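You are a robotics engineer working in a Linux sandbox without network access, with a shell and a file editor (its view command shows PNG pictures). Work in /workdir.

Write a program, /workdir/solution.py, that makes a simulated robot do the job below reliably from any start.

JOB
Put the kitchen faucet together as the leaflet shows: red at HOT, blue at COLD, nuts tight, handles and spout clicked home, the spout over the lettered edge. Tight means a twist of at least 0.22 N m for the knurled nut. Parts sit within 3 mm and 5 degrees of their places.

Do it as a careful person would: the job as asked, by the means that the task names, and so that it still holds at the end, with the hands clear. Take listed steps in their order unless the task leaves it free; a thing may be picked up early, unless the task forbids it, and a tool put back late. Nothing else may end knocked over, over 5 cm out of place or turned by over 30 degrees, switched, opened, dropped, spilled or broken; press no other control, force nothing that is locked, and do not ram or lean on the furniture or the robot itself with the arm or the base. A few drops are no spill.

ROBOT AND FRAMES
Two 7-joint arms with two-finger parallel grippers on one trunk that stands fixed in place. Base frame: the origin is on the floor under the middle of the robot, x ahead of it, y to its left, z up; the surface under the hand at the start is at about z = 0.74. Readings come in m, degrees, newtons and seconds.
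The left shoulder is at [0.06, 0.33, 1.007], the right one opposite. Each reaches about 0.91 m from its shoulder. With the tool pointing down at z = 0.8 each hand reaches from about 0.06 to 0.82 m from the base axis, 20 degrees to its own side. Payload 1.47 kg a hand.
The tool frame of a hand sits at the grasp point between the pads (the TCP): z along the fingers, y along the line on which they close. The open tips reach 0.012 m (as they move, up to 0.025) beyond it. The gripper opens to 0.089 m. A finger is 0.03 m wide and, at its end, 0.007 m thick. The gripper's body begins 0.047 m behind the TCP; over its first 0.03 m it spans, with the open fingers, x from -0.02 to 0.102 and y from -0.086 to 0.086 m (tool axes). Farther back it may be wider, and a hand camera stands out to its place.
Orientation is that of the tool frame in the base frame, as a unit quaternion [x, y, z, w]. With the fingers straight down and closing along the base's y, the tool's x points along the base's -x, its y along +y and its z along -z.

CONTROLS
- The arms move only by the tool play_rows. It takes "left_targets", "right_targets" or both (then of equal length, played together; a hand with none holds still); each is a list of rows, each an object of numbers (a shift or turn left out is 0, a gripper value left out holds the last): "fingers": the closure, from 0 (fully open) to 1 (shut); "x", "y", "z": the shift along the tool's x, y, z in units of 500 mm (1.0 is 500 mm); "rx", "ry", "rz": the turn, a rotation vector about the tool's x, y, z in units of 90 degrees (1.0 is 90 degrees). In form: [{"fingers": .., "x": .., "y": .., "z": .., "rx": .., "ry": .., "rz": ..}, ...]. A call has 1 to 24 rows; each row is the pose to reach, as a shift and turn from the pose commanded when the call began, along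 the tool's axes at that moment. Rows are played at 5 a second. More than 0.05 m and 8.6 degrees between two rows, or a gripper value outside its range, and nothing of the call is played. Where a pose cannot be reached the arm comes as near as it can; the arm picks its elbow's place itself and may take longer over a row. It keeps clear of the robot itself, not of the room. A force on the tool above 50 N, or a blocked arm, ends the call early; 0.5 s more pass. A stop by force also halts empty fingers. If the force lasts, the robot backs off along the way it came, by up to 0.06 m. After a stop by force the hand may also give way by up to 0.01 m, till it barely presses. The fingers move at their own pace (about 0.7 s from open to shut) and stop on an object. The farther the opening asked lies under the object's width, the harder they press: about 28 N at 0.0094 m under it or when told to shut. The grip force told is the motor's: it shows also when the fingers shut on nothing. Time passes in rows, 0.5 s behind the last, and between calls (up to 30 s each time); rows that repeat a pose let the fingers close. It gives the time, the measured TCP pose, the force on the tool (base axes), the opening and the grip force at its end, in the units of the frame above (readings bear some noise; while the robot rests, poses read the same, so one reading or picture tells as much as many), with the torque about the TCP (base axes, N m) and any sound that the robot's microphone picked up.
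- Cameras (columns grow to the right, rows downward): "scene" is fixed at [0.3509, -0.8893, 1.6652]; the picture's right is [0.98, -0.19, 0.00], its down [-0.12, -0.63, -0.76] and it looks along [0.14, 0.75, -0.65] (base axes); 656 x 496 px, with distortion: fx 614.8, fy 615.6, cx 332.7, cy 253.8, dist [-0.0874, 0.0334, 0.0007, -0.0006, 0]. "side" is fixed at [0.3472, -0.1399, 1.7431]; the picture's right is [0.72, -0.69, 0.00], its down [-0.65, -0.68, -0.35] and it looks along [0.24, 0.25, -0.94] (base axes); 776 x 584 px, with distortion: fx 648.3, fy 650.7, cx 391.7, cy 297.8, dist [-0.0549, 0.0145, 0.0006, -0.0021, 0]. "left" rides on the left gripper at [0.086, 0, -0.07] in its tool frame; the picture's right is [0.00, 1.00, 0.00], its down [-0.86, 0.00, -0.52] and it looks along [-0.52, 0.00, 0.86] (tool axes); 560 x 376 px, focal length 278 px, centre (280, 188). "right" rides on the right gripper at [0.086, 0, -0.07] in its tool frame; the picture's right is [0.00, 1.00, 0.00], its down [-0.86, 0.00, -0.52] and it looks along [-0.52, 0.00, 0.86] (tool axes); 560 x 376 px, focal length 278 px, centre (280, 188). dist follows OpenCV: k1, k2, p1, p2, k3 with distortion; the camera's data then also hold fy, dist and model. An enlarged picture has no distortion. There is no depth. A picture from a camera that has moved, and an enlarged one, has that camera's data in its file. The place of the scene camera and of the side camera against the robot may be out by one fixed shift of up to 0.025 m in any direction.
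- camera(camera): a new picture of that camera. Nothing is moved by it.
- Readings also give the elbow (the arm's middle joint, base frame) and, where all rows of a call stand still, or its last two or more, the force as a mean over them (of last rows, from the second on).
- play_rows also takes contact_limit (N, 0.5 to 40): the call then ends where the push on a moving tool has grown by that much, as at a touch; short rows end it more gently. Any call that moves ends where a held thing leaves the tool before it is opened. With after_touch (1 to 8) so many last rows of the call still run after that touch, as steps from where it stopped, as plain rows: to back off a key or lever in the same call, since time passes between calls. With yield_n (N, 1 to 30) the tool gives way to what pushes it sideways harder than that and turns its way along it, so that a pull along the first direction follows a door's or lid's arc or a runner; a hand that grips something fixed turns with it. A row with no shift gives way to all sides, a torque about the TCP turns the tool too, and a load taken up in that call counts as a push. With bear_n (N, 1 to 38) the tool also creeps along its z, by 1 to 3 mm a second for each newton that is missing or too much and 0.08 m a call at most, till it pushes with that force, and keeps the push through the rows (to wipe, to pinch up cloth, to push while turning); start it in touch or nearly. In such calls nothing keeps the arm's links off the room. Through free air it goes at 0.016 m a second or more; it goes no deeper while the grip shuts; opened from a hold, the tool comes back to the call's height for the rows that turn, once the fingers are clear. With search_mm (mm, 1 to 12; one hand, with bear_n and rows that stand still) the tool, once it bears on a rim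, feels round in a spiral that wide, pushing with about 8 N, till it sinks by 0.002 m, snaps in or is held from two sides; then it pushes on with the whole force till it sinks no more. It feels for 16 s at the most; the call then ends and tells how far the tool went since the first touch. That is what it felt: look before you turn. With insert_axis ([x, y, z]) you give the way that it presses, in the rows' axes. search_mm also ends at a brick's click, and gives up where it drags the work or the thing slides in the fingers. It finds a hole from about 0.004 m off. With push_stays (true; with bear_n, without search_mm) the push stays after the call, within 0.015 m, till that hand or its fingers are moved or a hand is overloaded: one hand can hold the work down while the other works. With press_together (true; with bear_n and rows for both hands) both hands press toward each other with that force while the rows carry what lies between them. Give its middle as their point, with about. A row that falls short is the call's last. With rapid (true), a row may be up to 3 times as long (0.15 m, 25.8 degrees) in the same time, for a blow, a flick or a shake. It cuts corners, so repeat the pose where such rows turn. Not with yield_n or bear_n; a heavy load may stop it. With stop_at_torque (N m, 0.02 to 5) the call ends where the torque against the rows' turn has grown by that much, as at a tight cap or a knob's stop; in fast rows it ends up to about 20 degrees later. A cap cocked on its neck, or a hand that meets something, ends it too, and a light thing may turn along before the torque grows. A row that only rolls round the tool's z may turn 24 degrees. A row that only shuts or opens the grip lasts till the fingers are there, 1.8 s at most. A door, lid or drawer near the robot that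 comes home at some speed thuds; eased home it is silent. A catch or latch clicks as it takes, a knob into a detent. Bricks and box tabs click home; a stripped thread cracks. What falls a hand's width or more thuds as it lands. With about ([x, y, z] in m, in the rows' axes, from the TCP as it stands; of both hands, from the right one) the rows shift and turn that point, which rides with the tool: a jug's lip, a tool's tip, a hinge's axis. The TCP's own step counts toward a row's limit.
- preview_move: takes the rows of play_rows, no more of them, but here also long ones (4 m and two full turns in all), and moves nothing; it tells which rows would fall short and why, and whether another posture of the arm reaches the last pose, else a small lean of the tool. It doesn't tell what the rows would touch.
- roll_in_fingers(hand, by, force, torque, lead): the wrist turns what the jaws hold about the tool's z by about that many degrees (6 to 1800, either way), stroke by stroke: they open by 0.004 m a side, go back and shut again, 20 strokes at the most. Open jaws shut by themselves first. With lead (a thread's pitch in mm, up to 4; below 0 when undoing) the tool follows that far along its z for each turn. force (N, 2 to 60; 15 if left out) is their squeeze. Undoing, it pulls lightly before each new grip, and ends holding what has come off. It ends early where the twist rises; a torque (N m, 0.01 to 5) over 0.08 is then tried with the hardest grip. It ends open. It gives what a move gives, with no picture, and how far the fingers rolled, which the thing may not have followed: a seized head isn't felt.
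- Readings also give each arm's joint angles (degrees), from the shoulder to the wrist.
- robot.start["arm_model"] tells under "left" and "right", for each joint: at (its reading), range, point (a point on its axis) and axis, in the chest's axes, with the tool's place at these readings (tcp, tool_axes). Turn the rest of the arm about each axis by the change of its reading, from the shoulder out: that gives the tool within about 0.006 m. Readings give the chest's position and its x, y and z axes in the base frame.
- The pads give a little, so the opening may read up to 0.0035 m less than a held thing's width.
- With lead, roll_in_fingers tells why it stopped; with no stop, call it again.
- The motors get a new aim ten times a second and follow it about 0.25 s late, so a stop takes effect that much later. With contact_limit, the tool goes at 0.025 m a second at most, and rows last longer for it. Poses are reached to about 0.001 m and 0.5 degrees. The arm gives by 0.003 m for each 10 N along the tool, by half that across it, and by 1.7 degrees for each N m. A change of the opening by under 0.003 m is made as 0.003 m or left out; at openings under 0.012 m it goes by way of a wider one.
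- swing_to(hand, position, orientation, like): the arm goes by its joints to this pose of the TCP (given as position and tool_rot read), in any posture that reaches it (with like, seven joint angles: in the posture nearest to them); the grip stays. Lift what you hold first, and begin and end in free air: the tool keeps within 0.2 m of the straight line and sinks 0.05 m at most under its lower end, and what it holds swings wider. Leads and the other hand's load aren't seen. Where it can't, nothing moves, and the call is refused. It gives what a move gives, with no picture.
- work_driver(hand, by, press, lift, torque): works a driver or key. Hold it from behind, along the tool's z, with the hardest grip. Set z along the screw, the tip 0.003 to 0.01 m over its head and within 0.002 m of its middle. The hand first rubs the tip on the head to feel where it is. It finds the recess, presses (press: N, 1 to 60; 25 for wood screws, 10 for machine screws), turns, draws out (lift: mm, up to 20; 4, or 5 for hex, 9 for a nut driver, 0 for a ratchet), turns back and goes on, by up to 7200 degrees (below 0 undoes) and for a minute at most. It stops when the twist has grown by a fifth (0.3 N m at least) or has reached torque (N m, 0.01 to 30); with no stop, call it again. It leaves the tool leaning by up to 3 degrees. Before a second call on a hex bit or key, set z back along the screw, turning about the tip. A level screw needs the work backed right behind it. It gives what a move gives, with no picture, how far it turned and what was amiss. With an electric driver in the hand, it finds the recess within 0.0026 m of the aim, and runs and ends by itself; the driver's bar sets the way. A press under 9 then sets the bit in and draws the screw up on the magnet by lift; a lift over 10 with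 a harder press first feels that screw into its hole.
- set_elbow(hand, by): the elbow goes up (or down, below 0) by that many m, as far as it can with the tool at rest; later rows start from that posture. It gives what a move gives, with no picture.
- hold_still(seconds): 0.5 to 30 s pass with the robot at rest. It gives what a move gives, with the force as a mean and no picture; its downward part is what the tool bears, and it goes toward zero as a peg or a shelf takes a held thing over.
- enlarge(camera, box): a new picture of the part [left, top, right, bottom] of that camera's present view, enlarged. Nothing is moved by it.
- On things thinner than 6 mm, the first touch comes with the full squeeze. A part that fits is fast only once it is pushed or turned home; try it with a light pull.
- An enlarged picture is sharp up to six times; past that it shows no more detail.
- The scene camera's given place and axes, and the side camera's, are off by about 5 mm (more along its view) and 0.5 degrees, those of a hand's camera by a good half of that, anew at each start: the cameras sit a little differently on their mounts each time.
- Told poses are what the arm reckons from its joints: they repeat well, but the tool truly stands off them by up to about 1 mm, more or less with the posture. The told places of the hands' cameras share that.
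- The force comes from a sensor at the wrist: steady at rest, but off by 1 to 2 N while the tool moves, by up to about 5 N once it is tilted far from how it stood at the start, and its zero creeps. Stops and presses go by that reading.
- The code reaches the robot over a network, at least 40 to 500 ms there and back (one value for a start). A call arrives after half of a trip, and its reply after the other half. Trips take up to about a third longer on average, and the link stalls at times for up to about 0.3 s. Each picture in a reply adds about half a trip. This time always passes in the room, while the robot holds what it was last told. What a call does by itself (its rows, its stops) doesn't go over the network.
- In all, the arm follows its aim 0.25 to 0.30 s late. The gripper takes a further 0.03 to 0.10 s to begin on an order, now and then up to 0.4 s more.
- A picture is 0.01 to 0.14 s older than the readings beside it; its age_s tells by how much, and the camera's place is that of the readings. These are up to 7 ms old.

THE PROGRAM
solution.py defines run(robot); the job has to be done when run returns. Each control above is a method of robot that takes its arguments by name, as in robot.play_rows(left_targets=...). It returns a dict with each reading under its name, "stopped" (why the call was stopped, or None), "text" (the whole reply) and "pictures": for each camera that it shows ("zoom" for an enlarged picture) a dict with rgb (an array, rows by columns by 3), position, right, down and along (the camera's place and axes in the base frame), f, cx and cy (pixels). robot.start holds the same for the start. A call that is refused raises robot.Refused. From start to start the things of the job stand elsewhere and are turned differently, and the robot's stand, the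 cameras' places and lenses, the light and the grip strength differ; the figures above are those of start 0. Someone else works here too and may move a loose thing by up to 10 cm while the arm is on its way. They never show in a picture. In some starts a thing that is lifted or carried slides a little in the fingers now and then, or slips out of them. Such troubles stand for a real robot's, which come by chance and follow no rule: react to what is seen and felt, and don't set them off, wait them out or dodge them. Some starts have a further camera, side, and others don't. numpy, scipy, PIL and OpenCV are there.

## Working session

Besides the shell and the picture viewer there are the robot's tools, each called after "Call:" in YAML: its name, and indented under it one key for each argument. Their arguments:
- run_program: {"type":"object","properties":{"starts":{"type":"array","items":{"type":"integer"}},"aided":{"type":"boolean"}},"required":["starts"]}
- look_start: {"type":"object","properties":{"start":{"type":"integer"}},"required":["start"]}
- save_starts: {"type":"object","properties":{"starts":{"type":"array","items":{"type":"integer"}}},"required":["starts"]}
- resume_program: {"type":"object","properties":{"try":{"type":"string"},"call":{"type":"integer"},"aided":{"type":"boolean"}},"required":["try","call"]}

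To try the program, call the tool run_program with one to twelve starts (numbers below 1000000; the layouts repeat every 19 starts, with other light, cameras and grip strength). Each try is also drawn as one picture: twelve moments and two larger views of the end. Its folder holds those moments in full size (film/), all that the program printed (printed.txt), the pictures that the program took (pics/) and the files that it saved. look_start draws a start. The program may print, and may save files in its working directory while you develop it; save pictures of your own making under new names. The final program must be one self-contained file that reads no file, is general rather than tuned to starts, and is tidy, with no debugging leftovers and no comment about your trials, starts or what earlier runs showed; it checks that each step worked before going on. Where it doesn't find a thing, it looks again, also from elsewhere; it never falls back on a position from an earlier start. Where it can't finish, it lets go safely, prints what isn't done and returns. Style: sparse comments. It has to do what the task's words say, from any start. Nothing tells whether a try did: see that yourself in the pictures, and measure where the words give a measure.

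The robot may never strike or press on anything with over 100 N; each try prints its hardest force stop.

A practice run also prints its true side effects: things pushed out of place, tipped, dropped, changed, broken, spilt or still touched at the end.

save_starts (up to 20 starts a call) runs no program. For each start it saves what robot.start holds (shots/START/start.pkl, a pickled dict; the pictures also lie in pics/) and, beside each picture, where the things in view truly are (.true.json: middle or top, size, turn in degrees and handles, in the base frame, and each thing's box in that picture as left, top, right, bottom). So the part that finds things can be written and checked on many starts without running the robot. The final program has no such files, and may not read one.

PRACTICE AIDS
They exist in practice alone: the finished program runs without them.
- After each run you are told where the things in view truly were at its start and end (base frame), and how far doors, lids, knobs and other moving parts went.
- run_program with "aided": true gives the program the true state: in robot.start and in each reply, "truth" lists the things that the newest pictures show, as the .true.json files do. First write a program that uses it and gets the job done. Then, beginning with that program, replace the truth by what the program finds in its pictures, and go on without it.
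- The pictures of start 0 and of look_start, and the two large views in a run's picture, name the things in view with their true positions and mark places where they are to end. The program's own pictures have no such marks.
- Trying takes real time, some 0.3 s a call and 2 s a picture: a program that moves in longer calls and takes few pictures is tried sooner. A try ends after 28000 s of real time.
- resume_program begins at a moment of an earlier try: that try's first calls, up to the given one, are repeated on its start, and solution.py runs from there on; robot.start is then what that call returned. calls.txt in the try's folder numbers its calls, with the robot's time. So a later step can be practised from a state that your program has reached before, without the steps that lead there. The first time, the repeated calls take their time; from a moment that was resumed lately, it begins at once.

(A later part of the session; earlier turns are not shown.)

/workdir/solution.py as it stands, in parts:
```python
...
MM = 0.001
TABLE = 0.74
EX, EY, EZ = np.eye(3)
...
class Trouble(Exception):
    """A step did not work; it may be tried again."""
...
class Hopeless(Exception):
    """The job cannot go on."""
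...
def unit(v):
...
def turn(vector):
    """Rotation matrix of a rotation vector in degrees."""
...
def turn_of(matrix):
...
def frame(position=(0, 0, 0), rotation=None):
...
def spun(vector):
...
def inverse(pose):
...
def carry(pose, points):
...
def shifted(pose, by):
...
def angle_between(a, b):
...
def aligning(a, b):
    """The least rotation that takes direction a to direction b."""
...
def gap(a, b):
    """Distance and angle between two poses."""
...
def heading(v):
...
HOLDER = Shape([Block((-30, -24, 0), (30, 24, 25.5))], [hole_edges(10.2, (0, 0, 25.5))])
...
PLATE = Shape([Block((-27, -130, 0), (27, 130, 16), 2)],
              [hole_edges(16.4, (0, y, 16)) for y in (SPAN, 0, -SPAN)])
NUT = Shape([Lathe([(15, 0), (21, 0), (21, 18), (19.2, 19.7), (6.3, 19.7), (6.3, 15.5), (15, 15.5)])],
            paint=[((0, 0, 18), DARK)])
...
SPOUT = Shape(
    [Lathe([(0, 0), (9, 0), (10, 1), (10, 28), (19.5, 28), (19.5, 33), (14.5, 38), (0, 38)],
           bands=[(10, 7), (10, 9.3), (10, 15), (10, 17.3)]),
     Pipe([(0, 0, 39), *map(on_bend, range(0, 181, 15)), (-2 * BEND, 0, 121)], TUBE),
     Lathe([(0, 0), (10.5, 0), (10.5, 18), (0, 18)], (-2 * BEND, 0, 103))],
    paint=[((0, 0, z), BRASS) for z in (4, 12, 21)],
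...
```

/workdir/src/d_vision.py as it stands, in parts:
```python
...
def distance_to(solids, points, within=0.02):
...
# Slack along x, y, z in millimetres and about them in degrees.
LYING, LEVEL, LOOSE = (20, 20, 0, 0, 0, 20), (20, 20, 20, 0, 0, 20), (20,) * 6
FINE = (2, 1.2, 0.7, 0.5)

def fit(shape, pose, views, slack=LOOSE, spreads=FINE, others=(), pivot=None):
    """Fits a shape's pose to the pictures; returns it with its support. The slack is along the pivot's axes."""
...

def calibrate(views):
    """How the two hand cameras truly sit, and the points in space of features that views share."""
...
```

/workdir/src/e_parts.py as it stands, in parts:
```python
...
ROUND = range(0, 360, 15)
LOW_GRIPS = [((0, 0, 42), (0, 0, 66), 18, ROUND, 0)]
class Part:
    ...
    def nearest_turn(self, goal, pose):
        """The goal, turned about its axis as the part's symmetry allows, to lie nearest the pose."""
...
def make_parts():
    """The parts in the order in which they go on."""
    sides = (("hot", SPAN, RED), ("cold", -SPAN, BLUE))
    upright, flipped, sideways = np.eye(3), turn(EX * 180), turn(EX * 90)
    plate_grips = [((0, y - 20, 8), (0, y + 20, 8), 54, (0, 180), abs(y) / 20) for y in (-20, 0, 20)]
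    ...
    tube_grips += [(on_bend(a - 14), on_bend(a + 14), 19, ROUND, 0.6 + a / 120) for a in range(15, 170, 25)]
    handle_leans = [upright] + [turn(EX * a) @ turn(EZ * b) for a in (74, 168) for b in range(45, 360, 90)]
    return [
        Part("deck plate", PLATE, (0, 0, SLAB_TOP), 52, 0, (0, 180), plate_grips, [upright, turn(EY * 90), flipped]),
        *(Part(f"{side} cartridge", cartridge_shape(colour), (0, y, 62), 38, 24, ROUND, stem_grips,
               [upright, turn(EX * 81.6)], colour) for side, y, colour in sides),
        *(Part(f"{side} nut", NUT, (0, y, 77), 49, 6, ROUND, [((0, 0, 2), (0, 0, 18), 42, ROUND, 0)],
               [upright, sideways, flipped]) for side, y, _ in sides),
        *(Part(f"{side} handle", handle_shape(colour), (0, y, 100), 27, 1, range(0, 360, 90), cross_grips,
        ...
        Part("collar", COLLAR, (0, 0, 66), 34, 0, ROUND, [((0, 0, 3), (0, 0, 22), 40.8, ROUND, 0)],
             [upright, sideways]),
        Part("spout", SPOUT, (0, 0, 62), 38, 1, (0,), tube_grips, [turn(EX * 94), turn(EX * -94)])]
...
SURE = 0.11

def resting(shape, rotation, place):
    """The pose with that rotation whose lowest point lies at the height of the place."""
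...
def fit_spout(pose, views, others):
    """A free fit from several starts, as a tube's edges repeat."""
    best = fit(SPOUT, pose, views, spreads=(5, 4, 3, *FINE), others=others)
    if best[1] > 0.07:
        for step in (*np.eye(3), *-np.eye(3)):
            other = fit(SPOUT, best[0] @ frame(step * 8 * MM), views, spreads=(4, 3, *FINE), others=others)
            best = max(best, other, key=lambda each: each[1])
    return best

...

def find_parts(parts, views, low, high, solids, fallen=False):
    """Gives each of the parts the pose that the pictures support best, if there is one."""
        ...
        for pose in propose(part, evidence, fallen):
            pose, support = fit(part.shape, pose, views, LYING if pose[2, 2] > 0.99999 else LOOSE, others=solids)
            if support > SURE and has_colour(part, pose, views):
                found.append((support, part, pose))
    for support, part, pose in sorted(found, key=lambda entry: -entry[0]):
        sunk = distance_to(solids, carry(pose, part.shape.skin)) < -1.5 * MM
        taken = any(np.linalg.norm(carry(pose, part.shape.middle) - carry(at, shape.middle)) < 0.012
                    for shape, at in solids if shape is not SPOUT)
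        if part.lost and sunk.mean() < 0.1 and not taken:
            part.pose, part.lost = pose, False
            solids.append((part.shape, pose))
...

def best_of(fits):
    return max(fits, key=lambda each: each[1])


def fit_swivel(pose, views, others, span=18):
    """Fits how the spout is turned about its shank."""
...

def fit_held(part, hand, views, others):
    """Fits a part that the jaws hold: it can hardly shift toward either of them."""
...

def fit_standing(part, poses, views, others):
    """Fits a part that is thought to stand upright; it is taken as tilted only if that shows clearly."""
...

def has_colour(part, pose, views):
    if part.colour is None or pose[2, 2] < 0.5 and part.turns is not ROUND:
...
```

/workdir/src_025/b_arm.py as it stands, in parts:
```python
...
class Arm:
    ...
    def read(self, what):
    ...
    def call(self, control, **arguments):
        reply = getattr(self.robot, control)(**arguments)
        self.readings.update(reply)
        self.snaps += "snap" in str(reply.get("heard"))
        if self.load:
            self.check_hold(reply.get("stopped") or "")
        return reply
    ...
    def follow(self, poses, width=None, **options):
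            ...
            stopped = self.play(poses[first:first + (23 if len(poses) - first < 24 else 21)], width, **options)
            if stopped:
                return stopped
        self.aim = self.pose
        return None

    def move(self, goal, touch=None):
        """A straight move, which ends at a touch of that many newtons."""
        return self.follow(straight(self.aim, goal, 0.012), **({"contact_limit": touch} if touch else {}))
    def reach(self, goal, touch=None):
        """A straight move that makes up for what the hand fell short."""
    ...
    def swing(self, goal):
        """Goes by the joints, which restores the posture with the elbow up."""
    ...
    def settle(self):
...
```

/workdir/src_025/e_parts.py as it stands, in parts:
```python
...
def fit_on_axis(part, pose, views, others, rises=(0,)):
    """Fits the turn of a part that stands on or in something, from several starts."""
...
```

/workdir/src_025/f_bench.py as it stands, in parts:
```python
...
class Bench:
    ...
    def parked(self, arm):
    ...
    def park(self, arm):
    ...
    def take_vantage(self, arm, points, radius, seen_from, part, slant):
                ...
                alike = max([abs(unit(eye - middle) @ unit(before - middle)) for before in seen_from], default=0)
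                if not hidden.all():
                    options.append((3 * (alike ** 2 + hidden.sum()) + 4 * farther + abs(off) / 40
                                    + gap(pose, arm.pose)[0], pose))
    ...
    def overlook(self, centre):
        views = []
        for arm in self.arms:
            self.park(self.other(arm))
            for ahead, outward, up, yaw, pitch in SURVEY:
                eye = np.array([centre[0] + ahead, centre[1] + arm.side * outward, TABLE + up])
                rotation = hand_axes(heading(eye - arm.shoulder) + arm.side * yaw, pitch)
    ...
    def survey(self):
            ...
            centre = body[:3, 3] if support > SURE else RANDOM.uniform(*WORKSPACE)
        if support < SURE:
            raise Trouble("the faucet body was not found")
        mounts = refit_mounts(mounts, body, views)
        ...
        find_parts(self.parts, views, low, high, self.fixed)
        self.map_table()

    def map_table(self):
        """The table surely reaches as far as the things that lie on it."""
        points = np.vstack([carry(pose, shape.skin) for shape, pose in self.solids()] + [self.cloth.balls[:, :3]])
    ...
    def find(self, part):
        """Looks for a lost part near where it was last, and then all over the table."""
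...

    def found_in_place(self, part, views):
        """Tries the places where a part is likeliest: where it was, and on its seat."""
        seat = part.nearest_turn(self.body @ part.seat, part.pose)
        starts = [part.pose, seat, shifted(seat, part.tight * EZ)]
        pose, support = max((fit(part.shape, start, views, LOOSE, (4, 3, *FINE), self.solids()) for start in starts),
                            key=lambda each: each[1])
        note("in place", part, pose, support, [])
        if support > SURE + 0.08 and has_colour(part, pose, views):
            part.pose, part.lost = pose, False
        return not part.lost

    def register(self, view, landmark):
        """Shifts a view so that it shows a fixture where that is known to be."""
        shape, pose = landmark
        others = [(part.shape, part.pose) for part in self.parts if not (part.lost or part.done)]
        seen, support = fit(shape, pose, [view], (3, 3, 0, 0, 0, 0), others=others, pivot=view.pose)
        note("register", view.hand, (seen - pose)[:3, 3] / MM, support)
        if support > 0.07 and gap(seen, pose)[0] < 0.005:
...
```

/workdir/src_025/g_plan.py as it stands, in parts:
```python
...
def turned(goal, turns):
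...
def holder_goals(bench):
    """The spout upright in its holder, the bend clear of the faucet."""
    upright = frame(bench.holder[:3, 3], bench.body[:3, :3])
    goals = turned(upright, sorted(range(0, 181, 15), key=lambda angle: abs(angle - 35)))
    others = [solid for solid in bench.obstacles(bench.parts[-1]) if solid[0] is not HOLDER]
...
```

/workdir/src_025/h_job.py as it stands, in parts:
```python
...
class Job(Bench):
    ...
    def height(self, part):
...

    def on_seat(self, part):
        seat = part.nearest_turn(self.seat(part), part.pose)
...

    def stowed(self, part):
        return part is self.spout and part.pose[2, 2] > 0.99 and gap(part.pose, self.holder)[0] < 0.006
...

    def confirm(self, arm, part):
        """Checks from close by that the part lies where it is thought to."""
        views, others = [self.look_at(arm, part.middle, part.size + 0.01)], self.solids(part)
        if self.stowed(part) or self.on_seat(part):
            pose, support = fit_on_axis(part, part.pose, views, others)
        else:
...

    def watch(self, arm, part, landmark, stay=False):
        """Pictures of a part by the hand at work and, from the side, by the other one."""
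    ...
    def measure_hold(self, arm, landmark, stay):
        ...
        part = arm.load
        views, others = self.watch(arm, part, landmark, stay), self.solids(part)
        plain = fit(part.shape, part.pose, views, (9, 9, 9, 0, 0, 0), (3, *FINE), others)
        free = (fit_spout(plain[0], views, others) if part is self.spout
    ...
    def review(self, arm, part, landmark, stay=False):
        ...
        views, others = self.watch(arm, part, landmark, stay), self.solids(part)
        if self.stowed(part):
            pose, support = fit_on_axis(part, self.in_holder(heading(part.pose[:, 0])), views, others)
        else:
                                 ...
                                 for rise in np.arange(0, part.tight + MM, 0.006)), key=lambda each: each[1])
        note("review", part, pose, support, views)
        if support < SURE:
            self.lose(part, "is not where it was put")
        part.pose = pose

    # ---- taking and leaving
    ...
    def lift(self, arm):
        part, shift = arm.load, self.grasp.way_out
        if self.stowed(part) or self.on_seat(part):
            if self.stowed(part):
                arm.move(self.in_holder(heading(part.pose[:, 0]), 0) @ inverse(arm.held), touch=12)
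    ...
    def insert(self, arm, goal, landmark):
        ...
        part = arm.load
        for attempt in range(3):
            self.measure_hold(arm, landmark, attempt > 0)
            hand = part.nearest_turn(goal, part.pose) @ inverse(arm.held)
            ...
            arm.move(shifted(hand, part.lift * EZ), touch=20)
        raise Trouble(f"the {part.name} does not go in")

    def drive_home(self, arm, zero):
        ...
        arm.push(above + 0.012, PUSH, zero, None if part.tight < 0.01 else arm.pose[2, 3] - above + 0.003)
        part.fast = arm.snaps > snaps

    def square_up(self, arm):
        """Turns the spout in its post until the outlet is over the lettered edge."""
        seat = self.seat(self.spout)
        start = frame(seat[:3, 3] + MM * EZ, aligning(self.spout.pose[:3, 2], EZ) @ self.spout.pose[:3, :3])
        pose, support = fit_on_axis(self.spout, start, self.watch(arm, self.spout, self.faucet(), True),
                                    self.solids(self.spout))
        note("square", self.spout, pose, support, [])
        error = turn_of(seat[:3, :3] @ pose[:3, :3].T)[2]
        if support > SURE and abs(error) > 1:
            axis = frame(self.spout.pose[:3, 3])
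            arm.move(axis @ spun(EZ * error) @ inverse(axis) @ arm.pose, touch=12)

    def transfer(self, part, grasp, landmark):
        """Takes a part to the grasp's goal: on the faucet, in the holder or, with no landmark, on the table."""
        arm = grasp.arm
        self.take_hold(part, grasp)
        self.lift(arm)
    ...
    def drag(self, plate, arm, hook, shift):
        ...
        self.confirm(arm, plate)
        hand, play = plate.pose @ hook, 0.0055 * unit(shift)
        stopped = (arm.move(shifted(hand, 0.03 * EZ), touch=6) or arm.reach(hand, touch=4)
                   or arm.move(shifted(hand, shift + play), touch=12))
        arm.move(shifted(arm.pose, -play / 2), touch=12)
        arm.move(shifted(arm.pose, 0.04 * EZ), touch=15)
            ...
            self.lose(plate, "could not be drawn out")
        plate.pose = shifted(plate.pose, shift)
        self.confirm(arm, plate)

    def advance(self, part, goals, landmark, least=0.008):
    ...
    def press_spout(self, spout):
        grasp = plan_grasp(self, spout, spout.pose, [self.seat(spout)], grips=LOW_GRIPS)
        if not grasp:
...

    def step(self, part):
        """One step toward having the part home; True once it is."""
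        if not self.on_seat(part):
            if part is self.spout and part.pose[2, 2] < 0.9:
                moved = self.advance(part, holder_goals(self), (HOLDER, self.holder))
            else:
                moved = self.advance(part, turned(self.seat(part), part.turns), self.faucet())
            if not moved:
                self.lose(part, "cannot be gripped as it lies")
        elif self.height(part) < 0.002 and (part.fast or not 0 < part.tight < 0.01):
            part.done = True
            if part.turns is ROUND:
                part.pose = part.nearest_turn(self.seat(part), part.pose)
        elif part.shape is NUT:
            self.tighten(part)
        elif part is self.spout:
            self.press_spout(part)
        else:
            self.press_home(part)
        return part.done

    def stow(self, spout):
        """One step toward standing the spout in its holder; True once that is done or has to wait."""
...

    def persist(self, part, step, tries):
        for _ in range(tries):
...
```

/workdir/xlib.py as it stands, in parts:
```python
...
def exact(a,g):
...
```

```bash
cd /workdir && python - <<'E'
def sub(p,pairs):
    s=open(p).read()
    for a,b in pairs:
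        if isinstance(a,tuple):
            i=s.index(a[0]);j=s.index(a[1],i) if a[1] else len(s);s=s[:i]+b+s[j:]
        else:
            assert s.count(a)==1,(p,a,s.count(a));s=s.replace(a,b)
    open(p,'w').write(s)
import inspect
open('ed.py','w').write(inspect.getsource(sub) if False else '''def sub(p,pairs):
    s=open(p).read()
    for a,b in pairs:
        if isinstance(a,tuple):
            i=s.index(a[0]);j=s.index(a[1],i) if a[1] else len(s);s=s[:i]+b+s[j:]
        else:
            assert s.count(a)==1,(p,a,s.count(a));s=s.replace(a,b)
    open(p,'w').write(s)
''')
sub('src/b_arm.py',[
('''        reply = getattr(self.robot, control)(**arguments)
''','''        try:
            reply = getattr(self.robot, control)(**arguments)
        except self.robot.Refused as refusal:
            raise Trouble(f"{control} was refused: {refusal}") from None
'''),
('''            if stopped:
                return stopped
        self.aim = self.pose
''','''            if stopped:
                return stopped
            if gap(self.pose, self.aim)[0] > 0.015:
                self.settle()
                break
        self.aim = self.pose
''')])
sub('src/e_parts.py',[
(('def fit_standing','def has_colour'),'''def fit_placed(part, poses, views, others, margin=0.07):
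    """Fits a part from the poses; their tilt is kept unless another one is better by the margin."""
    kept = best_of(fit(part.shape, pose, views, (2, 2, 2, 0, 0, 9), (3, *FINE), others) for pose in poses)
    tilted = best_of(fit(part.shape, pose, views, LOOSE, spreads, others)
                     for pose, spreads in ((kept[0], FINE[1:]), (poses[0], (4, 3, *FINE))))
    return tilted if tilted[1] > kept[1] + margin else kept


def on_table(part, pose):
    """A pose that is all but upright on the table, made exact."""
    if pose[2, 2] > 0.998 and abs(pose[2, 3] - TABLE) < 0.003 and part.shape is not SPOUT:
        return upright(pose, TABLE)
    return pose


'''),
('def fit_held(part','''def fit_plugged(pose, views, others):
    """Fits the spout where its plug is held: first its turn, then the little that it may lean."""
    pose = fit_swivel(pose, views, others)[0]
    return fit(SPOUT, pose, views, (0.15, 0.15, 0.3, 0.2, 0.2, 9), FINE[1:], others, pose)


def fit_held(part'''),
('''            pose, support = fit(part.shape, pose, views, LYING if pose[2, 2] > 0.99999 else LOOSE, others=solids)
            if support > SURE and has_colour(part, pose, views):
                found.append((support, part, pose))
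''','''            pose, support = (fit(part.shape, pose, views, LYING, others=solids) if pose[2, 2] > 0.99999
                             else fit_placed(part, [pose], views, solids, 0))
            if support > SURE and has_colour(part, pose, views):
                found.append((support, part, on_table(part, pose)))
'''),
('''def resting(shape''','''def upright(pose, height):
    return frame([*pose[:2, 3], height], aligning(pose[:3, 2], EZ) @ pose[:3, :3])


def resting(shape'''),
("upright, flipped, sideways = np.eye(3)","standing, flipped, sideways = np.eye(3)"),
("handle_leans = [upright]","handle_leans = [standing]"),
("[upright, turn(EY * 90), flipped]","[standing, turn(EY * 90), flipped]"),
("[upright, turn(EX * 81.6)]","[standing, turn(EX * 81.6)]"),
("[upright, sideways, flipped]","[standing, sideways, flipped]"),
("[upright, sideways]),","[standing, sideways]),"),
("    best = fit(SPOUT, pose, views, spreads=(5, 4, 3, *FINE), others=others)","    best = fit(SPOUT, pose, views, (20,) * 6, (5, 4, 3, *FINE), others)"),
('''            other = fit(SPOUT, best[0] @ frame(step * 8 * MM), views, spreads=(4, 3, *FINE), others=others)
            best = max(best, other, key=lambda each: each[1])
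''','''            best = best_of([best, fit(SPOUT, best[0] @ frame(step * 8 * MM), views, (20,) * 6, (4, 3, *FINE), others)])
'''),
('''def best_of(fits):
    return max(fits, key=lambda each: each[1])


''',''),
])
sub('src/d_vision.py',[
("LYING, LEVEL, LOOSE = (20, 20, 0, 0, 0, 20), (20, 20, 20, 0, 0, 20), (20,) * 6","LYING, LOOSE = (20, 20, 0, 0, 0, 20), (2, 2, 2, 3, 3, 9)"),
("def fit(shape, pose, views, slack=LOOSE,","def fit(shape, pose, views, slack,"),
('def calibrate(views):','''def best_of(fits):
    return max(fits, key=lambda each: each[1])


def calibrate(views):''')])
sub('src/g_plan.py',[
('''    upright = frame(bench.holder[:3, 3], bench.body[:3, :3])
    goals = turned(upright, sorted''','''    goals = turned(frame(bench.holder[:3, 3], bench.body[:3, :3]), sorted''')])
sub('src/f_bench.py',[
("                if not hidden.all():\n","                if alike < 0.95 and not hidden.all():\n"),
(('    def found_in_place','    def register'),'''    def found_in_place(self, part, views):
        """Tries the places where a part is likeliest: where it was, on the table below, and on its seat."""
        seat, others = part.nearest_turn(self.body @ part.seat, part.pose), self.solids()
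        if part.shape is SPOUT:
            fits = [fit_spout(part.pose, views, others)]
            fits += [fit_plugged(frame(at[:3, 3], upright(part.pose, 0)[:3, :3]), views, others)
                     for at in (seat, self.holder) if gap(at, part.pose)[0] < 0.06]
        else:
            starts = [part.pose, upright(part.pose, TABLE), seat, shifted(seat, part.tight * EZ)]
            fits = [fit_placed(part, [start], views, others, 0.05) for start in starts]
        pose, support = best_of(fits)
        note("in place", part, pose, support, [])
        if support > SURE + 0.08 and has_colour(part, pose, views) and is_vacant(part, pose, others):
            part.pose, part.lost = on_table(part, pose), False
        return not part.lost

'''),
('''        for arm in self.arms:
            arm.swing(self.parked(arm))
''','''        for arm in self.arms:
            if gap(arm.pose, self.parked(arm))[0] > 0.02:
                arm.swing(self.parked(arm))
'''),
])
sub('src/e_parts.py',[
('''        sunk = distance_to(solids, carry(pose, part.shape.skin)) < -1.5 * MM
        taken = any(np.linalg.norm(carry(pose, part.shape.middle) - carry(at, shape.middle)) < 0.012
                    for shape, at in solids if shape is not SPOUT)
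        if part.lost and sunk.mean() < 0.1 and not taken:
''','''        if part.lost and is_vacant(part, pose, solids):
'''),
('def find_parts(','''def is_vacant(part, pose, solids):
    """Whether the pose is not that of another part, nor sunk in anything."""
    middle = carry(pose, part.shape.middle)
    taken = any(np.linalg.norm(middle - carry(at, shape.middle)) < 0.012 for shape, at in solids
                if shape not in (SPOUT, PLATE) and at[2, 3] < TABLE + 0.03)
    return not taken and (distance_to(solids, carry(pose, part.shape.skin)) < -1.5 * MM).mean() < 0.1


def find_parts(''')])
sub('src/h_job.py',[
(('    def on_seat','    def stowed'),'''    def on_axis(self, part):
        """Whether the part stands on or in its post, however it is turned."""
        return (np.linalg.norm((part.pose - self.seat(part))[:2, 3]) < 0.003
                and angle_between(part.pose[:3, 2], EZ) < 4.5 and abs(self.height(part)) < part.tight + 0.004)

    def misturn(self, part, pose):
        """By how much the part in this pose has yet to be turned about its post."""
        return turn_of(part.nearest_turn(self.seat(part), pose) @ inverse(pose))[2]

'''),
(('    def confirm','    def watch'),'''    def plugged(self, part):
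        return part is self.spout and (self.stowed(part) or self.on_axis(part))

    def glance(self, arm, part):
        """Corrects the part's pose from one close picture; True if it was much as thought."""
        views, others = [self.look_at(arm, part.middle, part.size + 0.01)], self.solids(part)
        if self.plugged(part):
            near = fit(SPOUT, part.pose, views, (0.15, 0.15, 0, 0.2, 0.2, 1), FINE, others, part.pose)
            far = fit_plugged(part.pose, views, others)
        else:
            near = fit(part.shape, part.pose, views, (1, 1, 0, 0, 0, 1), FINE, others)
            far = fit(part.shape, part.pose, views, LYING, (4, 3, *FINE), others)
        pose, support = far if far[1] > near[1] + 0.04 else near
        if part.turns is ROUND:
            pose = part.nearest_turn(pose, part.pose)
        note("confirm", part, pose, support, views)
        if support < SURE - 0.03:
            self.lose(part, "is not where it was")
        (distance, angle), part.pose = gap(pose, part.pose), pose
        return distance < 0.007 and angle < 6

    def confirm(self, arm, part):
        if not self.glance(arm, part):
            self.lose(part, "has shifted")

'''),
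(('        views, others = self.watch(arm, part, landmark, stay), self.solids(part)\n        plain','        if support < SURE:\n            raise Trouble(f"the {part.name} cannot be made'),'''        views = self.watch(arm, part, landmark, stay)
        pose, support = fit_held(part, arm.pose, views, self.solids(part))
        note("hold", part, pose, support, views)
'''),
(('        if self.stowed(part):\n            pose, support = fit_on_axis(part, self.in_holder','        note("review"'),'''        if self.plugged(part):
            start = self.in_holder(heading(part.pose[:, 0])) if self.stowed(part) else part.pose
            pose, support = fit_plugged(start, views, others)
        elif part is self.spout:
            pose, support = fit_spout(part.pose, views, others)
        else:
            starts = [shifted(part.pose, rise * EZ) for rise in np.arange(0, part.tight + MM, 0.006)]
            pose, support = fit_placed(part, starts, views, others, 0.07 * (part.pose[2, 2] > 0.99))
'''),
('''            self.lose(part, "is not where it was put")
        part.pose = pose
''','''            self.lose(part, "is not where it was put")
        part.pose = on_table(part, pose)
'''),
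("if self.stowed(part) or self.on_seat(part):\n            if self.stowed","if self.stowed(part) or self.on_axis(part):\n            if self.stowed"),
(('        for attempt in range(3):\n            self.measure_hold','        raise Trouble(f"the {part.name} does not go in")'),'''        for attempt in range(4):
            self.measure_hold(arm, landmark, attempt > 0)
            hand = part.nearest_turn(goal, part.pose) @ inverse(arm.held)
            if attempt == 0 and gap(arm.pose, hand)[1] > 2:
                arm.reach(shifted(hand, part.lift * EZ), touch=6)
                continue
            arm.reach(shifted(hand, (part.lift - 0.004) * EZ), touch=6)
            zero = arm.read("mean force")
            if self.lower(arm, hand, zero):
                return zero
            arm.move(shifted(hand, part.lift * EZ), touch=20)
'''),
(('    def square_up','    def transfer'),'''    def square_up(self, arm):
        """Turns the spout in its post until the outlet is over the lettered edge."""
        spout, post = self.spout, frame(self.seat(self.spout)[:3, 3])
        for _ in range(3):
            views, others = self.watch(arm, spout, self.faucet(), True), self.solids(spout)
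            pose = fit_plugged(frame(post[:3, 3] + MM * EZ, upright(spout.pose, 0)[:3, :3]), views, others)[0]
            support, error = fit_swivel(pose, views, others, 0)[1], self.misturn(spout, pose)
            note("square", spout, pose, support, views)
            if support < SURE - 0.03:
                continue
            if abs(error) < 1.5:
                return
            arm.held = inverse(arm.pose) @ frame(spout.pose[:3, 3], pose[:3, :3])
            arm.move(post @ spun(EZ * np.clip(error, -20, 20)) @ inverse(post) @ arm.pose, touch=12)

'''),
("hand, play = plate.pose @ hook, 0.0055 * unit(shift)","hand, play = plate.pose @ hook, 0.011 * unit(shift)\n        note('drag', shift / MM, turn_of(hook))"),
("arm.move(shifted(arm.pose, -play / 2), touch=12)","arm.move(shifted(arm.pose, -0.3 * play), touch=12)"),
('''        plate.pose = shifted(plate.pose, shift)
        self.confirm(arm, plate)
''','''        plate.pose = shifted(plate.pose, shift)
        self.glance(arm, plate)
'''),
(('    def step(','    def stow('),'''    def step(self, part):
        """One step toward having the part home; True once it is."""
        askew = abs(self.misturn(part, part.pose)) > (3 if part is self.spout else 4)
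        if not self.on_axis(part) or askew and part is not self.spout:
            lying = part is self.spout and not self.stowed(part)
            if not (lying and self.advance(part, holder_goals(self), (HOLDER, self.holder))
                    or self.advance(part, turned(self.seat(part), part.turns), self.faucet())):
                self.lose(part, "cannot be gripped as it lies")
        elif self.height(part) < 0.002 and not askew and (part.fast or not 0 < part.tight < 0.01):
            part.done = True
            if part.turns is ROUND:
                part.pose = part.nearest_turn(self.seat(part), part.pose)
        elif part.shape is NUT:
            self.tighten(part)
        elif part is self.spout:
            self.press_spout(part)
        else:
            self.press_home(part)
        return part.done

'''),
(('    def persist',None),'''    def persist(self, step, tries, part=None):
        """Repeats a step until it has worked, clearing up after each mishap."""
        for _ in range(tries):
            try:
                if part and part.lost:
                    self.find(part)
                if step(part) if part else step():
                    return True
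            except (Trouble, Blocked) as trouble:
                print(trouble)
                note("TROUBLE", trouble)
                self.recover()
        return False

    def work(self):
        if not self.persist(self.survey, 4):
            raise Hopeless("the table could not be surveyed")
        self.persist(self.stow, 8, self.spout)
        for part in self.parts:
            self.persist(lambda part: True, 3, part)
        for part in self.parts:
            if not self.persist(self.step, 16, part):
                raise Hopeless(f"the {part.name} would not go on")
            note("DONE", part.name, self.readings["clock"])

    def leave(self):
        """Gets the hands empty and well away."""
        self.recover()
        for arm in self.arms:
            self.persist(lambda: self.park(arm) or True, 3)


def run(robot):
    job = Job(robot)
    try:
        job.work()
    except Hopeless as hopeless:
        print(hopeless)
    job.leave()
    undone = [part.name for part in job.parts if not part.done]
    print("not done: " + ", ".join(undone) if undone else "the faucet is together")
'''),
('''        part.fast = arm.snaps > snaps

    def square_up''','''        part.fast = part.fast or arm.snaps > snaps

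    def square_up'''),
('''        part = arm.load, self.grasp.way_out''','') if False else ('''        part, shift = arm.load, self.grasp.way_out
        if self.stowed''','''        part, shift = arm.load, self.grasp.way_out
        part.fast = False
        if self.stowed'''),
("grasp = plan_grasp(self, spout, spout.pose, [self.seat(spout)], grips=LOW_GRIPS)","grasp = plan_grasp(self, spout, spout.pose, [self.seat(spout)], grips=LOW_GRIPS)"),
])
sub('src/f_bench.py',[("        self.map_table()\n\n    def map_table","        self.map_table()\n        return True\n\n    def map_table")])
E
cat > x_swivel.py <<'E'
_work=Job.work
def _w(self):
    _work(self)
    sp=self.spout
    g=plan_grasp(self,sp,sp.pose,[self.seat(sp)],grips=LOW_GRIPS);arm=g.arm
    self.take_hold(sp,g);post=frame(self.seat(sp)[:3,3])
    for k in range(4):
        arm.move(post@spun(EZ*2.5)@inverse(post)@arm.pose,touch=12);note('SWIVEL',arm.read('force'),arm.read('torque'))
    self.let_go(arm);sp.done=False
    self.review(arm,sp,self.faucet(),stay=True)
    self.persist(self.step,5,sp)
Job.work=_w
E
./build.sh x_swivel.py && grep -n "fit_on_axis\|on_seat\|LEVEL" src/*.py; python -m pyflakes solution.py 2>/dev/null | head; cat > t28.py <<'E'
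from t25 import *
runs=[r[5:] for r in sorted(glob.glob('runs/02[45]_start*'))][int(sys.argv[1])::2]
class J(Job):
    def __init__(s,D):
        s.parts=make_parts();s.spout=s.parts[-1];s.body=D['body'];s.holder=D['holder'];s.D=D
    def solids(s,*a): return s.D['others']
    def look_at(s,*a): return s.D['views'][0]
    def watch(s,*a): return s.D['views']
    def faucet(s): return None
for run,n,D in each('',runs):
    j=J(D);p=[q for q in j.parts if q.name==D['name']][0];p.pose=D['prior']
    if D['tag']=='confirm' and (p.name in('spout','deck plate') or 'handle' in p.name) or D['tag']=='review' and p.name=='spout':
        res=[]
        def note(*a): res.append(a)
        import dev;dev.note=note
        try: r=j.glance(None,p) if D['tag']=='confirm' else j.review(None,p,None)
        except Trouble as e: r=e
        print(run[2:],n,D['tag'][:6],p.name[:9].ljust(9),'%.2f'%res[-1][3],err(D,res[-1][2]),'| prior',err(D,D['prior']),'| was',err(D,D['pose']),r,flush=True)
E
(python t28.py 0 > o1.txt 2>&1 & python t28.py 1 > o2.txt 2>&1; wait); cat o1.txt o2.txt
```

```text
4_start0 0 confir spout     0.22  0.4  0.7  0.3 y 4.5 t 0.4 | prior  0.7  0.5  0.3 y 4.6 t 0.4 | was  0.4  0.8  0.3 y 4.5 t 0.4 True
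4_start0 2 review spout     0.35  0.8  1.1 -0.0 y 0.1 t 0.0 | prior -4.2 -0.3 -1.3 y-4.9 t-2.0 | was -4.6  2.5 -0.4 y-7.5 t 0.3 None
4_start0 3 confir deck plat 0.08 -51.3 20.1  0.0 y-0.2 t 0.0 | prior -49.8 20.1  0.0 y 1.3 t 0.0 | was -49.6 19.1  0.0 y-2.5 t 0.0 True
4_start0 4 confir deck plat 0.53  0.3  0.1  0.2 y 0.4 t 0.5 | prior  0.0 -0.3  0.2 y 0.2 t 0.5 | was  0.3  0.1  0.2 y 0.4 t 0.5 True
4_start0 21 confir hot handl 0.29  0.4  0.1  0.0 y-0.2 t 0.0 | prior  1.1  0.3  0.0 y-0.2 t 0.0 | was  0.4  0.1  0.0 y-0.1 t 0.0 True
4_start0 24 confir cold hand 0.36  1.0  0.5  0.0 y 0.4 t 0.0 | prior  1.3  0.6  0.0 y 0.6 t 0.0 | was  1.0  0.5  0.0 y 0.4 t 0.0 True
4_start0 31 confir spout     0.27  0.7  1.0 -0.4 y-0.1 t 0.1 | prior -4.6  2.5 -0.4 y-7.5 t 0.3 | was -0.2  0.7 -0.4 y-0.6 t 0.3 False
4_start0 32 confir spout     0.23 -0.7  0.9 -0.4 y-1.2 t 0.2 | prior -0.2  0.7 -0.4 y-0.6 t 0.3 | was -0.6  1.5 -0.4 y-1.5 t 0.3 True
4_start17 0 confir spout     0.23  0.0  0.6  0.4 y-7.6 t 0.1 | prior  0.8 -0.5  0.4 y-7.6 t 0.1 | was -0.0  0.6  0.4 y-7.6 t 0.1 True
4_start17 2 review spout     0.25  0.7 -0.9  0.3 y 0.5 t 0.1 | prior -0.7 -3.5 -1.3 y 0.1 t-2.0 | was  0.4 -1.4 -1.7 y 0.3 t-1.5 None
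4_start17 3 confir deck plat 0.50  0.5  0.4  0.0 y-0.1 t 0.0 | prior  0.9 -0.9  0.0 y-0.1 t 0.0 | was  0.5  0.6  0.0 y-0.1 t 0.0 True
4_start17 4 confir deck plat 0.55  0.5  1.3  0.0 y-0.4 t 0.0 | prior  4.8 -2.6  0.0 y-0.1 t 0.0 | was  0.5  1.3  0.0 y-0.4 t 0.0 True
4_start17 5 confir deck plat 0.54 -0.1  0.4  0.0 y-0.2 t 0.0 | prior  0.5  1.3  0.0 y-0.4 t 0.0 | was -0.2  0.4  0.0 y-0.2 t 0.0 True
4_start17 22 confir hot handl 0.31  0.4 -0.1  0.0 y 0.0 t 0.0 | prior  1.0 -0.7  0.0 y-0.1 t 0.0 | was  0.4 -0.1  0.0 y-0.0 t 0.0 True
4_start17 25 confir cold hand 0.32  0.8 -0.3  0.0 y 0.3 t 0.0 | prior  0.5 -0.6  0.0 y 0.1 t 0.0 | was  0.8 -0.3  0.0 y 0.3 t 0.0 True
4_start17 31 confir spout     0.15  0.5 -1.1 -1.5 y 0.1 t-1.2 | prior  0.4 -1.4 -1.7 y 0.3 t-1.5 | was -0.0 -2.1 -1.7 y 1.3 t-1.5 True
4_start17 33 review spout     0.29 -0.0 -0.2  0.8 y-0.2 t 0.2 | prior  0.4 -0.3  0.7 y 0.1 t 0.0 | was -0.0 -0.1  0.7 y-0.4 t 0.6 None
5_start26 0 confir spout     0.22 -0.2 -0.5  0.5 y-10.5 t-0.5 | prior -0.4 -0.3  0.5 y-10.2 t-0.5 | was -0.1 -0.5  0.5 y-10.5 t-0.5 True
5_start26 2 review spout     0.33 -0.1 -0.8  0.8 y 0.3 t-0.3 | prior  2.2 -1.0 -0.3 y 0.9 t-2.0 | was -1.2  0.9  1.6 y 3.1 t 0.3 None
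5_start26 3 confir deck plat 0.52 -0.8  0.5  0.0 y 0.4 t 0.0 | prior -0.5  0.7  0.0 y 0.4 t 0.0 | was -0.8  0.5  0.0 y 0.4 t 0.0 True
5_start26 20 confir hot handl 0.33  0.8 -0.2  0.0 y-0.1 t 0.0 | prior  0.2  0.1  0.0 y-0.0 t 0.0 | was  0.8 -0.2  0.0 y-0.1 t 0.0 True
5_start26 23 confir cold hand 0.37  0.2 -0.3  0.0 y 0.1 t 0.0 | prior -0.6  0.0  0.0 y 0.1 t 0.0 | was  0.2 -0.3  0.0 y 0.1 t 0.0 True
5_start26 29 confir spout     0.19 -1.2  1.0  1.6 y 3.0 t 0.3 | prior -1.2  0.9  1.6 y 3.1 t 0.3 | was -1.1  1.9  1.6 y 4.3 t 0.3 True
5_start26 31 review spout     0.20 -0.4  0.6  1.1 y-0.4 t 0.1 | prior -0.3 -0.3  0.7 y 0.9 t 0.0 | was -0.4  0.7  1.6 y-0.2 t 0.5 None
5_start28 0 confir spout     0.26  1.9  0.5 -0.6 y-28.2 t-0.0 | prior  0.2  0.2 -0.6 y-27.9 t-0.0 | was  1.9  0.5 -0.6 y-28.2 t-0.0 True
5_start28 3 review spout     0.31  0.8  0.5  0.9 y-0.1 t 0.3 | prior -1.7 -1.4 -1.3 y 0.1 t-2.0 | was  1.1  0.4  0.6 y-0.2 t 0.3 None
5_start28 4 confir deck plat 0.50  0.5  2.0  0.0 y-0.2 t 0.0 | prior  0.6  1.0  0.0 y 0.2 t 0.0 | was  0.4  2.1  0.0 y-0.2 t 0.0 True
5_start28 5 confir deck plat 0.53  0.1  2.0  0.0 y-0.4 t 0.0 | prior  5.8 -3.9  0.0 y-0.2 t 0.0 | was  0.1  2.0  0.0 y-0.4 t 0.0 False
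5_start28 6 confir deck plat 0.50  0.7 -0.3  0.0 y-0.0 t 0.0 | prior  0.1  2.0  0.0 y-0.4 t 0.0 | was  0.7 -0.4  0.0 y-0.0 t 0.0 True
5_start28 10 confir deck plat 0.52  0.0  1.8  0.0 y-0.3 t 0.2 | prior  0.1  0.9  0.0 y-0.1 t 0.2 | was -0.1  1.9  0.0 y-0.4 t 0.2 True
5_start28 11 confir deck plat 0.56 -0.1  2.4  0.0 y-0.6 t 0.2 | prior  6.3 -3.1  0.0 y-0.4 t 0.2 | was -0.1  2.4  0.0 y-0.6 t 0.2 False
5_start28 12 confir deck plat 0.58  0.3  0.0  0.0 y-0.3 t 0.2 | prior -0.1  2.4  0.0 y-0.6 t 0.2 | was  0.3 -0.0  0.0 y-0.2 t 0.2 True
5_start28 29 confir hot handl 0.33  1.7 -0.0  0.0 y 0.4 t 0.0 | prior  1.0  0.5  0.0 y 0.2 t 0.0 | was  1.7 -0.1  0.0 y 0.5 t 0.0 True
5_start28 32 confir cold hand 0.39  0.4 -0.5  0.0 y 0.2 t 0.0 | prior  0.2  0.2  0.0 y 0.4 t 0.0 | was  0.4 -0.5  0.0 y 0.1 t 0.0 True
5_start28 51 confir spout     0.20  0.2 -0.6 -0.4 y-0.2 t-0.7 | prior  2.1 -3.6 -0.4 y 3.8 t-0.7 | was  0.2 -0.5 -0.4 y-0.3 t-0.7 True
5_start28 53 review spout     0.21  1.0  0.0  0.6 y-0.0 t 0.2 | prior  1.2  4.9  0.7 y-5.9 t 0.0 | was  0.7  0.3  1.0 y-0.0 t 0.7 None
5_start28 54 confir spout     0.23  0.6 -0.6  1.0 y 0.8 t 0.8 | prior  0.7  0.3  1.0 y-0.0 t 0.7 | was  0.9 -0.8  1.0 y 0.7 t 0.7 True
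5_start28 56 confir spout     0.09  0.7  0.1  1.4 y-0.1 t 0.2 | prior  0.7  0.3  1.4 y-0.3 t 0.2 | was 17.1 -1.3  1.4 y-5.3 t 0.2 True
5_start28 57 confir spout     0.14  0.9  0.3  1.4 y 0.3 t 0.2 | prior 17.1 -1.3  1.4 y-5.3 t 0.2 | was  8.0 -0.4  1.4 y 1.0 t 0.2 False
5_start28 58 confir spout     0.16 14.3 -1.2  1.4 y-5.4 t 0.2 | prior  8.0 -0.4  1.4 y 1.0 t 0.2 | was 14.2 -1.1  1.4 y-5.5 t 0.2 False
5_start28 59 confir spout     0.10 14.9 -0.8  1.4 y-5.2 t 0.2 | prior 14.2 -1.1  1.4 y-5.5 t 0.2 | was 11.2 -2.6  1.4 y-8.3 t 0.2 True
5_start28 61 confir spout     0.25  0.7 -1.0  1.5 y 1.2 t 0.3 | prior  0.8  0.3  1.5 y-0.2 t 0.3 | was  1.8 -1.2  1.5 y 1.1 t 0.3 True
5_start28 63 confir spout     0.08  0.6  0.1  1.3 y-0.2 t 0.1 | prior  0.5  0.1  1.3 y-0.1 t 0.1 | was 11.9 -0.7  1.3 y-1.1 t 0.1 True
5_start28 64 confir spout     0.11 11.7 -1.0  1.3 y-1.0 t 0.1 | prior 11.9 -0.7  1.3 y-1.1 t 0.1 | was 12.5 -1.0  1.3 y-2.2 t 0.1 True
5_start28 66 confir spout     0.15  0.5  3.5 -0.8 y-3.0 t-0.9 | prior  0.5  0.9 -0.7 y-0.1 t-0.8 | was -0.7 -6.2 -0.7 y 8.4 t-0.8 True
5_start28 67 confir spout     0.16 -0.8 -6.7 -0.7 y 9.2 t-0.8 | prior -0.7 -6.2 -0.7 y 8.4 t-0.8 | was -2.6 -6.6 -0.7 y11.7 t-0.8 True
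5_start28 69 review spout     0.25  0.3  0.7  0.8 y 0.1 t 0.1 | prior  0.2  0.9  0.7 y 0.1 t 0.0 | was  0.2  0.9  0.9 y 0.1 t 0.6 None
5_start30 0 confir spout     0.13  1.1  0.4  6.5 y 6.8 t-0.2 | prior -1.3 -0.6  6.5 y 7.0 t-0.2 | was  3.4 -1.2  6.5 y 8.7 t-0.2 True
5_start30 2 review spout     0.23 -0.4  0.5  0.6 y-1.8 t 0.4 | prior -2.8 -10.0 -1.3 y10.9 t-2.0 | was -0.6  0.7  0.6 y-1.6 t 0.3 None
5_start30 3 confir deck plat 0.45  2.3  1.0  0.0 y 0.0 t 0.0 | prior  0.3  1.2  0.0 y 0.1 t 0.0 | was  2.3  0.9  0.0 y-0.0 t 0.0 True
5_start30 20 confir hot handl 0.28  0.8  1.2  0.0 y-0.2 t 0.0 | prior -1.0  0.1  0.0 y 0.1 t 0.0 | was  1.0  1.2  0.0 y-0.1 t 0.0 True
5_start30 23 confir cold hand 0.26 -0.5  0.3  0.0 y 0.1 t 0.0 | prior -0.4  0.1  0.0 y-0.1 t 0.0 | was -0.5  0.3  0.0 y 0.3 t 0.0 True
5_start30 29 confir spout     0.26 -0.8  1.3  0.6 y-1.6 t 0.3 | prior -0.6  0.7  0.6 y-1.6 t 0.3 | was -0.7  1.1  0.6 y-2.1 t 0.3 True
5_start30 31 review spout     0.23  0.0  0.1  1.2 y-0.6 t 0.3 | prior  0.6 -1.6  0.7 y 1.9 t 0.0 | was  0.0  0.6  2.0 y-0.3 t 0.5 None
4_start11 0 confir spout     0.25 -0.7  0.7  0.3 y 7.7 t-0.1 | prior -1.1  0.3  0.3 y 7.6 t-0.1 | was -0.7  0.7  0.3 y 7.7 t-0.1 True
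4_start11 2 review spout     0.27 -0.7 -0.1  0.3 y-0.2 t 0.2 | prior -4.0 -0.6 -1.3 y-2.0 t-2.0 | was -0.7 -0.1  0.3 y-0.1 t 0.4 None
4_start11 3 confir deck plat 0.58  0.4 -1.1  0.0 y 0.3 t 0.0 | prior  0.3 -0.8  0.0 y 0.2 t 0.0 | was  0.4 -1.2  0.0 y 0.3 t 0.0 True
5_start25 0 confir spout     0.24  0.1  0.7  0.7 y39.2 t 0.1 | prior  0.6 -0.1  0.7 y38.9 t 0.1 | was  0.1  0.8  0.7 y39.3 t 0.1 True
5_start25 2 review spout     0.33 -0.0 -0.9  1.0 y 0.7 t 0.8 | prior -2.2 -0.0 -0.3 y 0.0 t-1.0 | was  1.1 -1.2  1.6 y 1.5 t 1.3 None
5_start25 3 confir deck plat 0.50  0.3  2.9  0.0 y 0.0 t 0.0 | prior  0.6  1.0  0.0 y-0.3 t 0.0 | was  0.3  3.2  0.0 y 0.0 t 0.0 True
5_start25 4 confir deck plat 0.51  0.1  2.6  0.0 y-0.3 t 0.0 | prior  6.6 -1.8  0.0 y 0.0 t 0.0 | was  0.0  2.6  0.0 y-0.3 t 0.0 False
5_start25 5 confir deck plat 0.50  0.1  2.8  0.0 y-0.2 t 0.0 | prior  0.0  2.6  0.0 y-0.3 t 0.0 | was  0.2  2.9  0.0 y-0.2 t 0.0 True
5_start25 6 confir deck plat 0.51 -0.5  2.5  0.0 y 0.6 t 0.0 | prior  6.6 -2.1  0.0 y 0.8 t 0.0 | was -0.5  2.5  0.0 y 0.6 t 0.0 False
5_start25 7 confir deck plat 0.42 -0.5  0.1  0.0 y 0.4 t 0.0 | prior -0.5  2.5  0.0 y 0.6 t 0.0 | was -0.5 -0.0  0.0 y 0.4 t 0.0 True
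5_start25 24 confir hot handl 0.32  0.4 -0.0  0.0 y 0.2 t 0.0 | prior  0.3  0.7  0.0 y 0.2 t 0.0 | was  0.4 -0.0  0.0 y 0.2 t 0.0 True
5_start25 27 confir cold hand 0.35  0.2 -0.5  0.0 y 0.1 t 0.0 | prior  0.1  0.2  0.0 y 0.1 t 0.0 | was  0.2 -0.6  0.0 y 0.2 t 0.0 True
5_start25 47 confir spout     0.21  0.9  0.0  1.5 y-0.1 t 1.2 | prior  1.1 -1.2  1.6 y 1.5 t 1.3 | was  1.2  0.1  1.6 y-0.1 t 1.3 True
5_start25 49 review spout     0.24 -0.2  0.3  1.2 y 0.3 t 0.1 | prior -0.1 -0.1  0.7 y 1.0 t 0.0 | was -0.2  0.3  1.4 y 0.2 t 0.2 None
```

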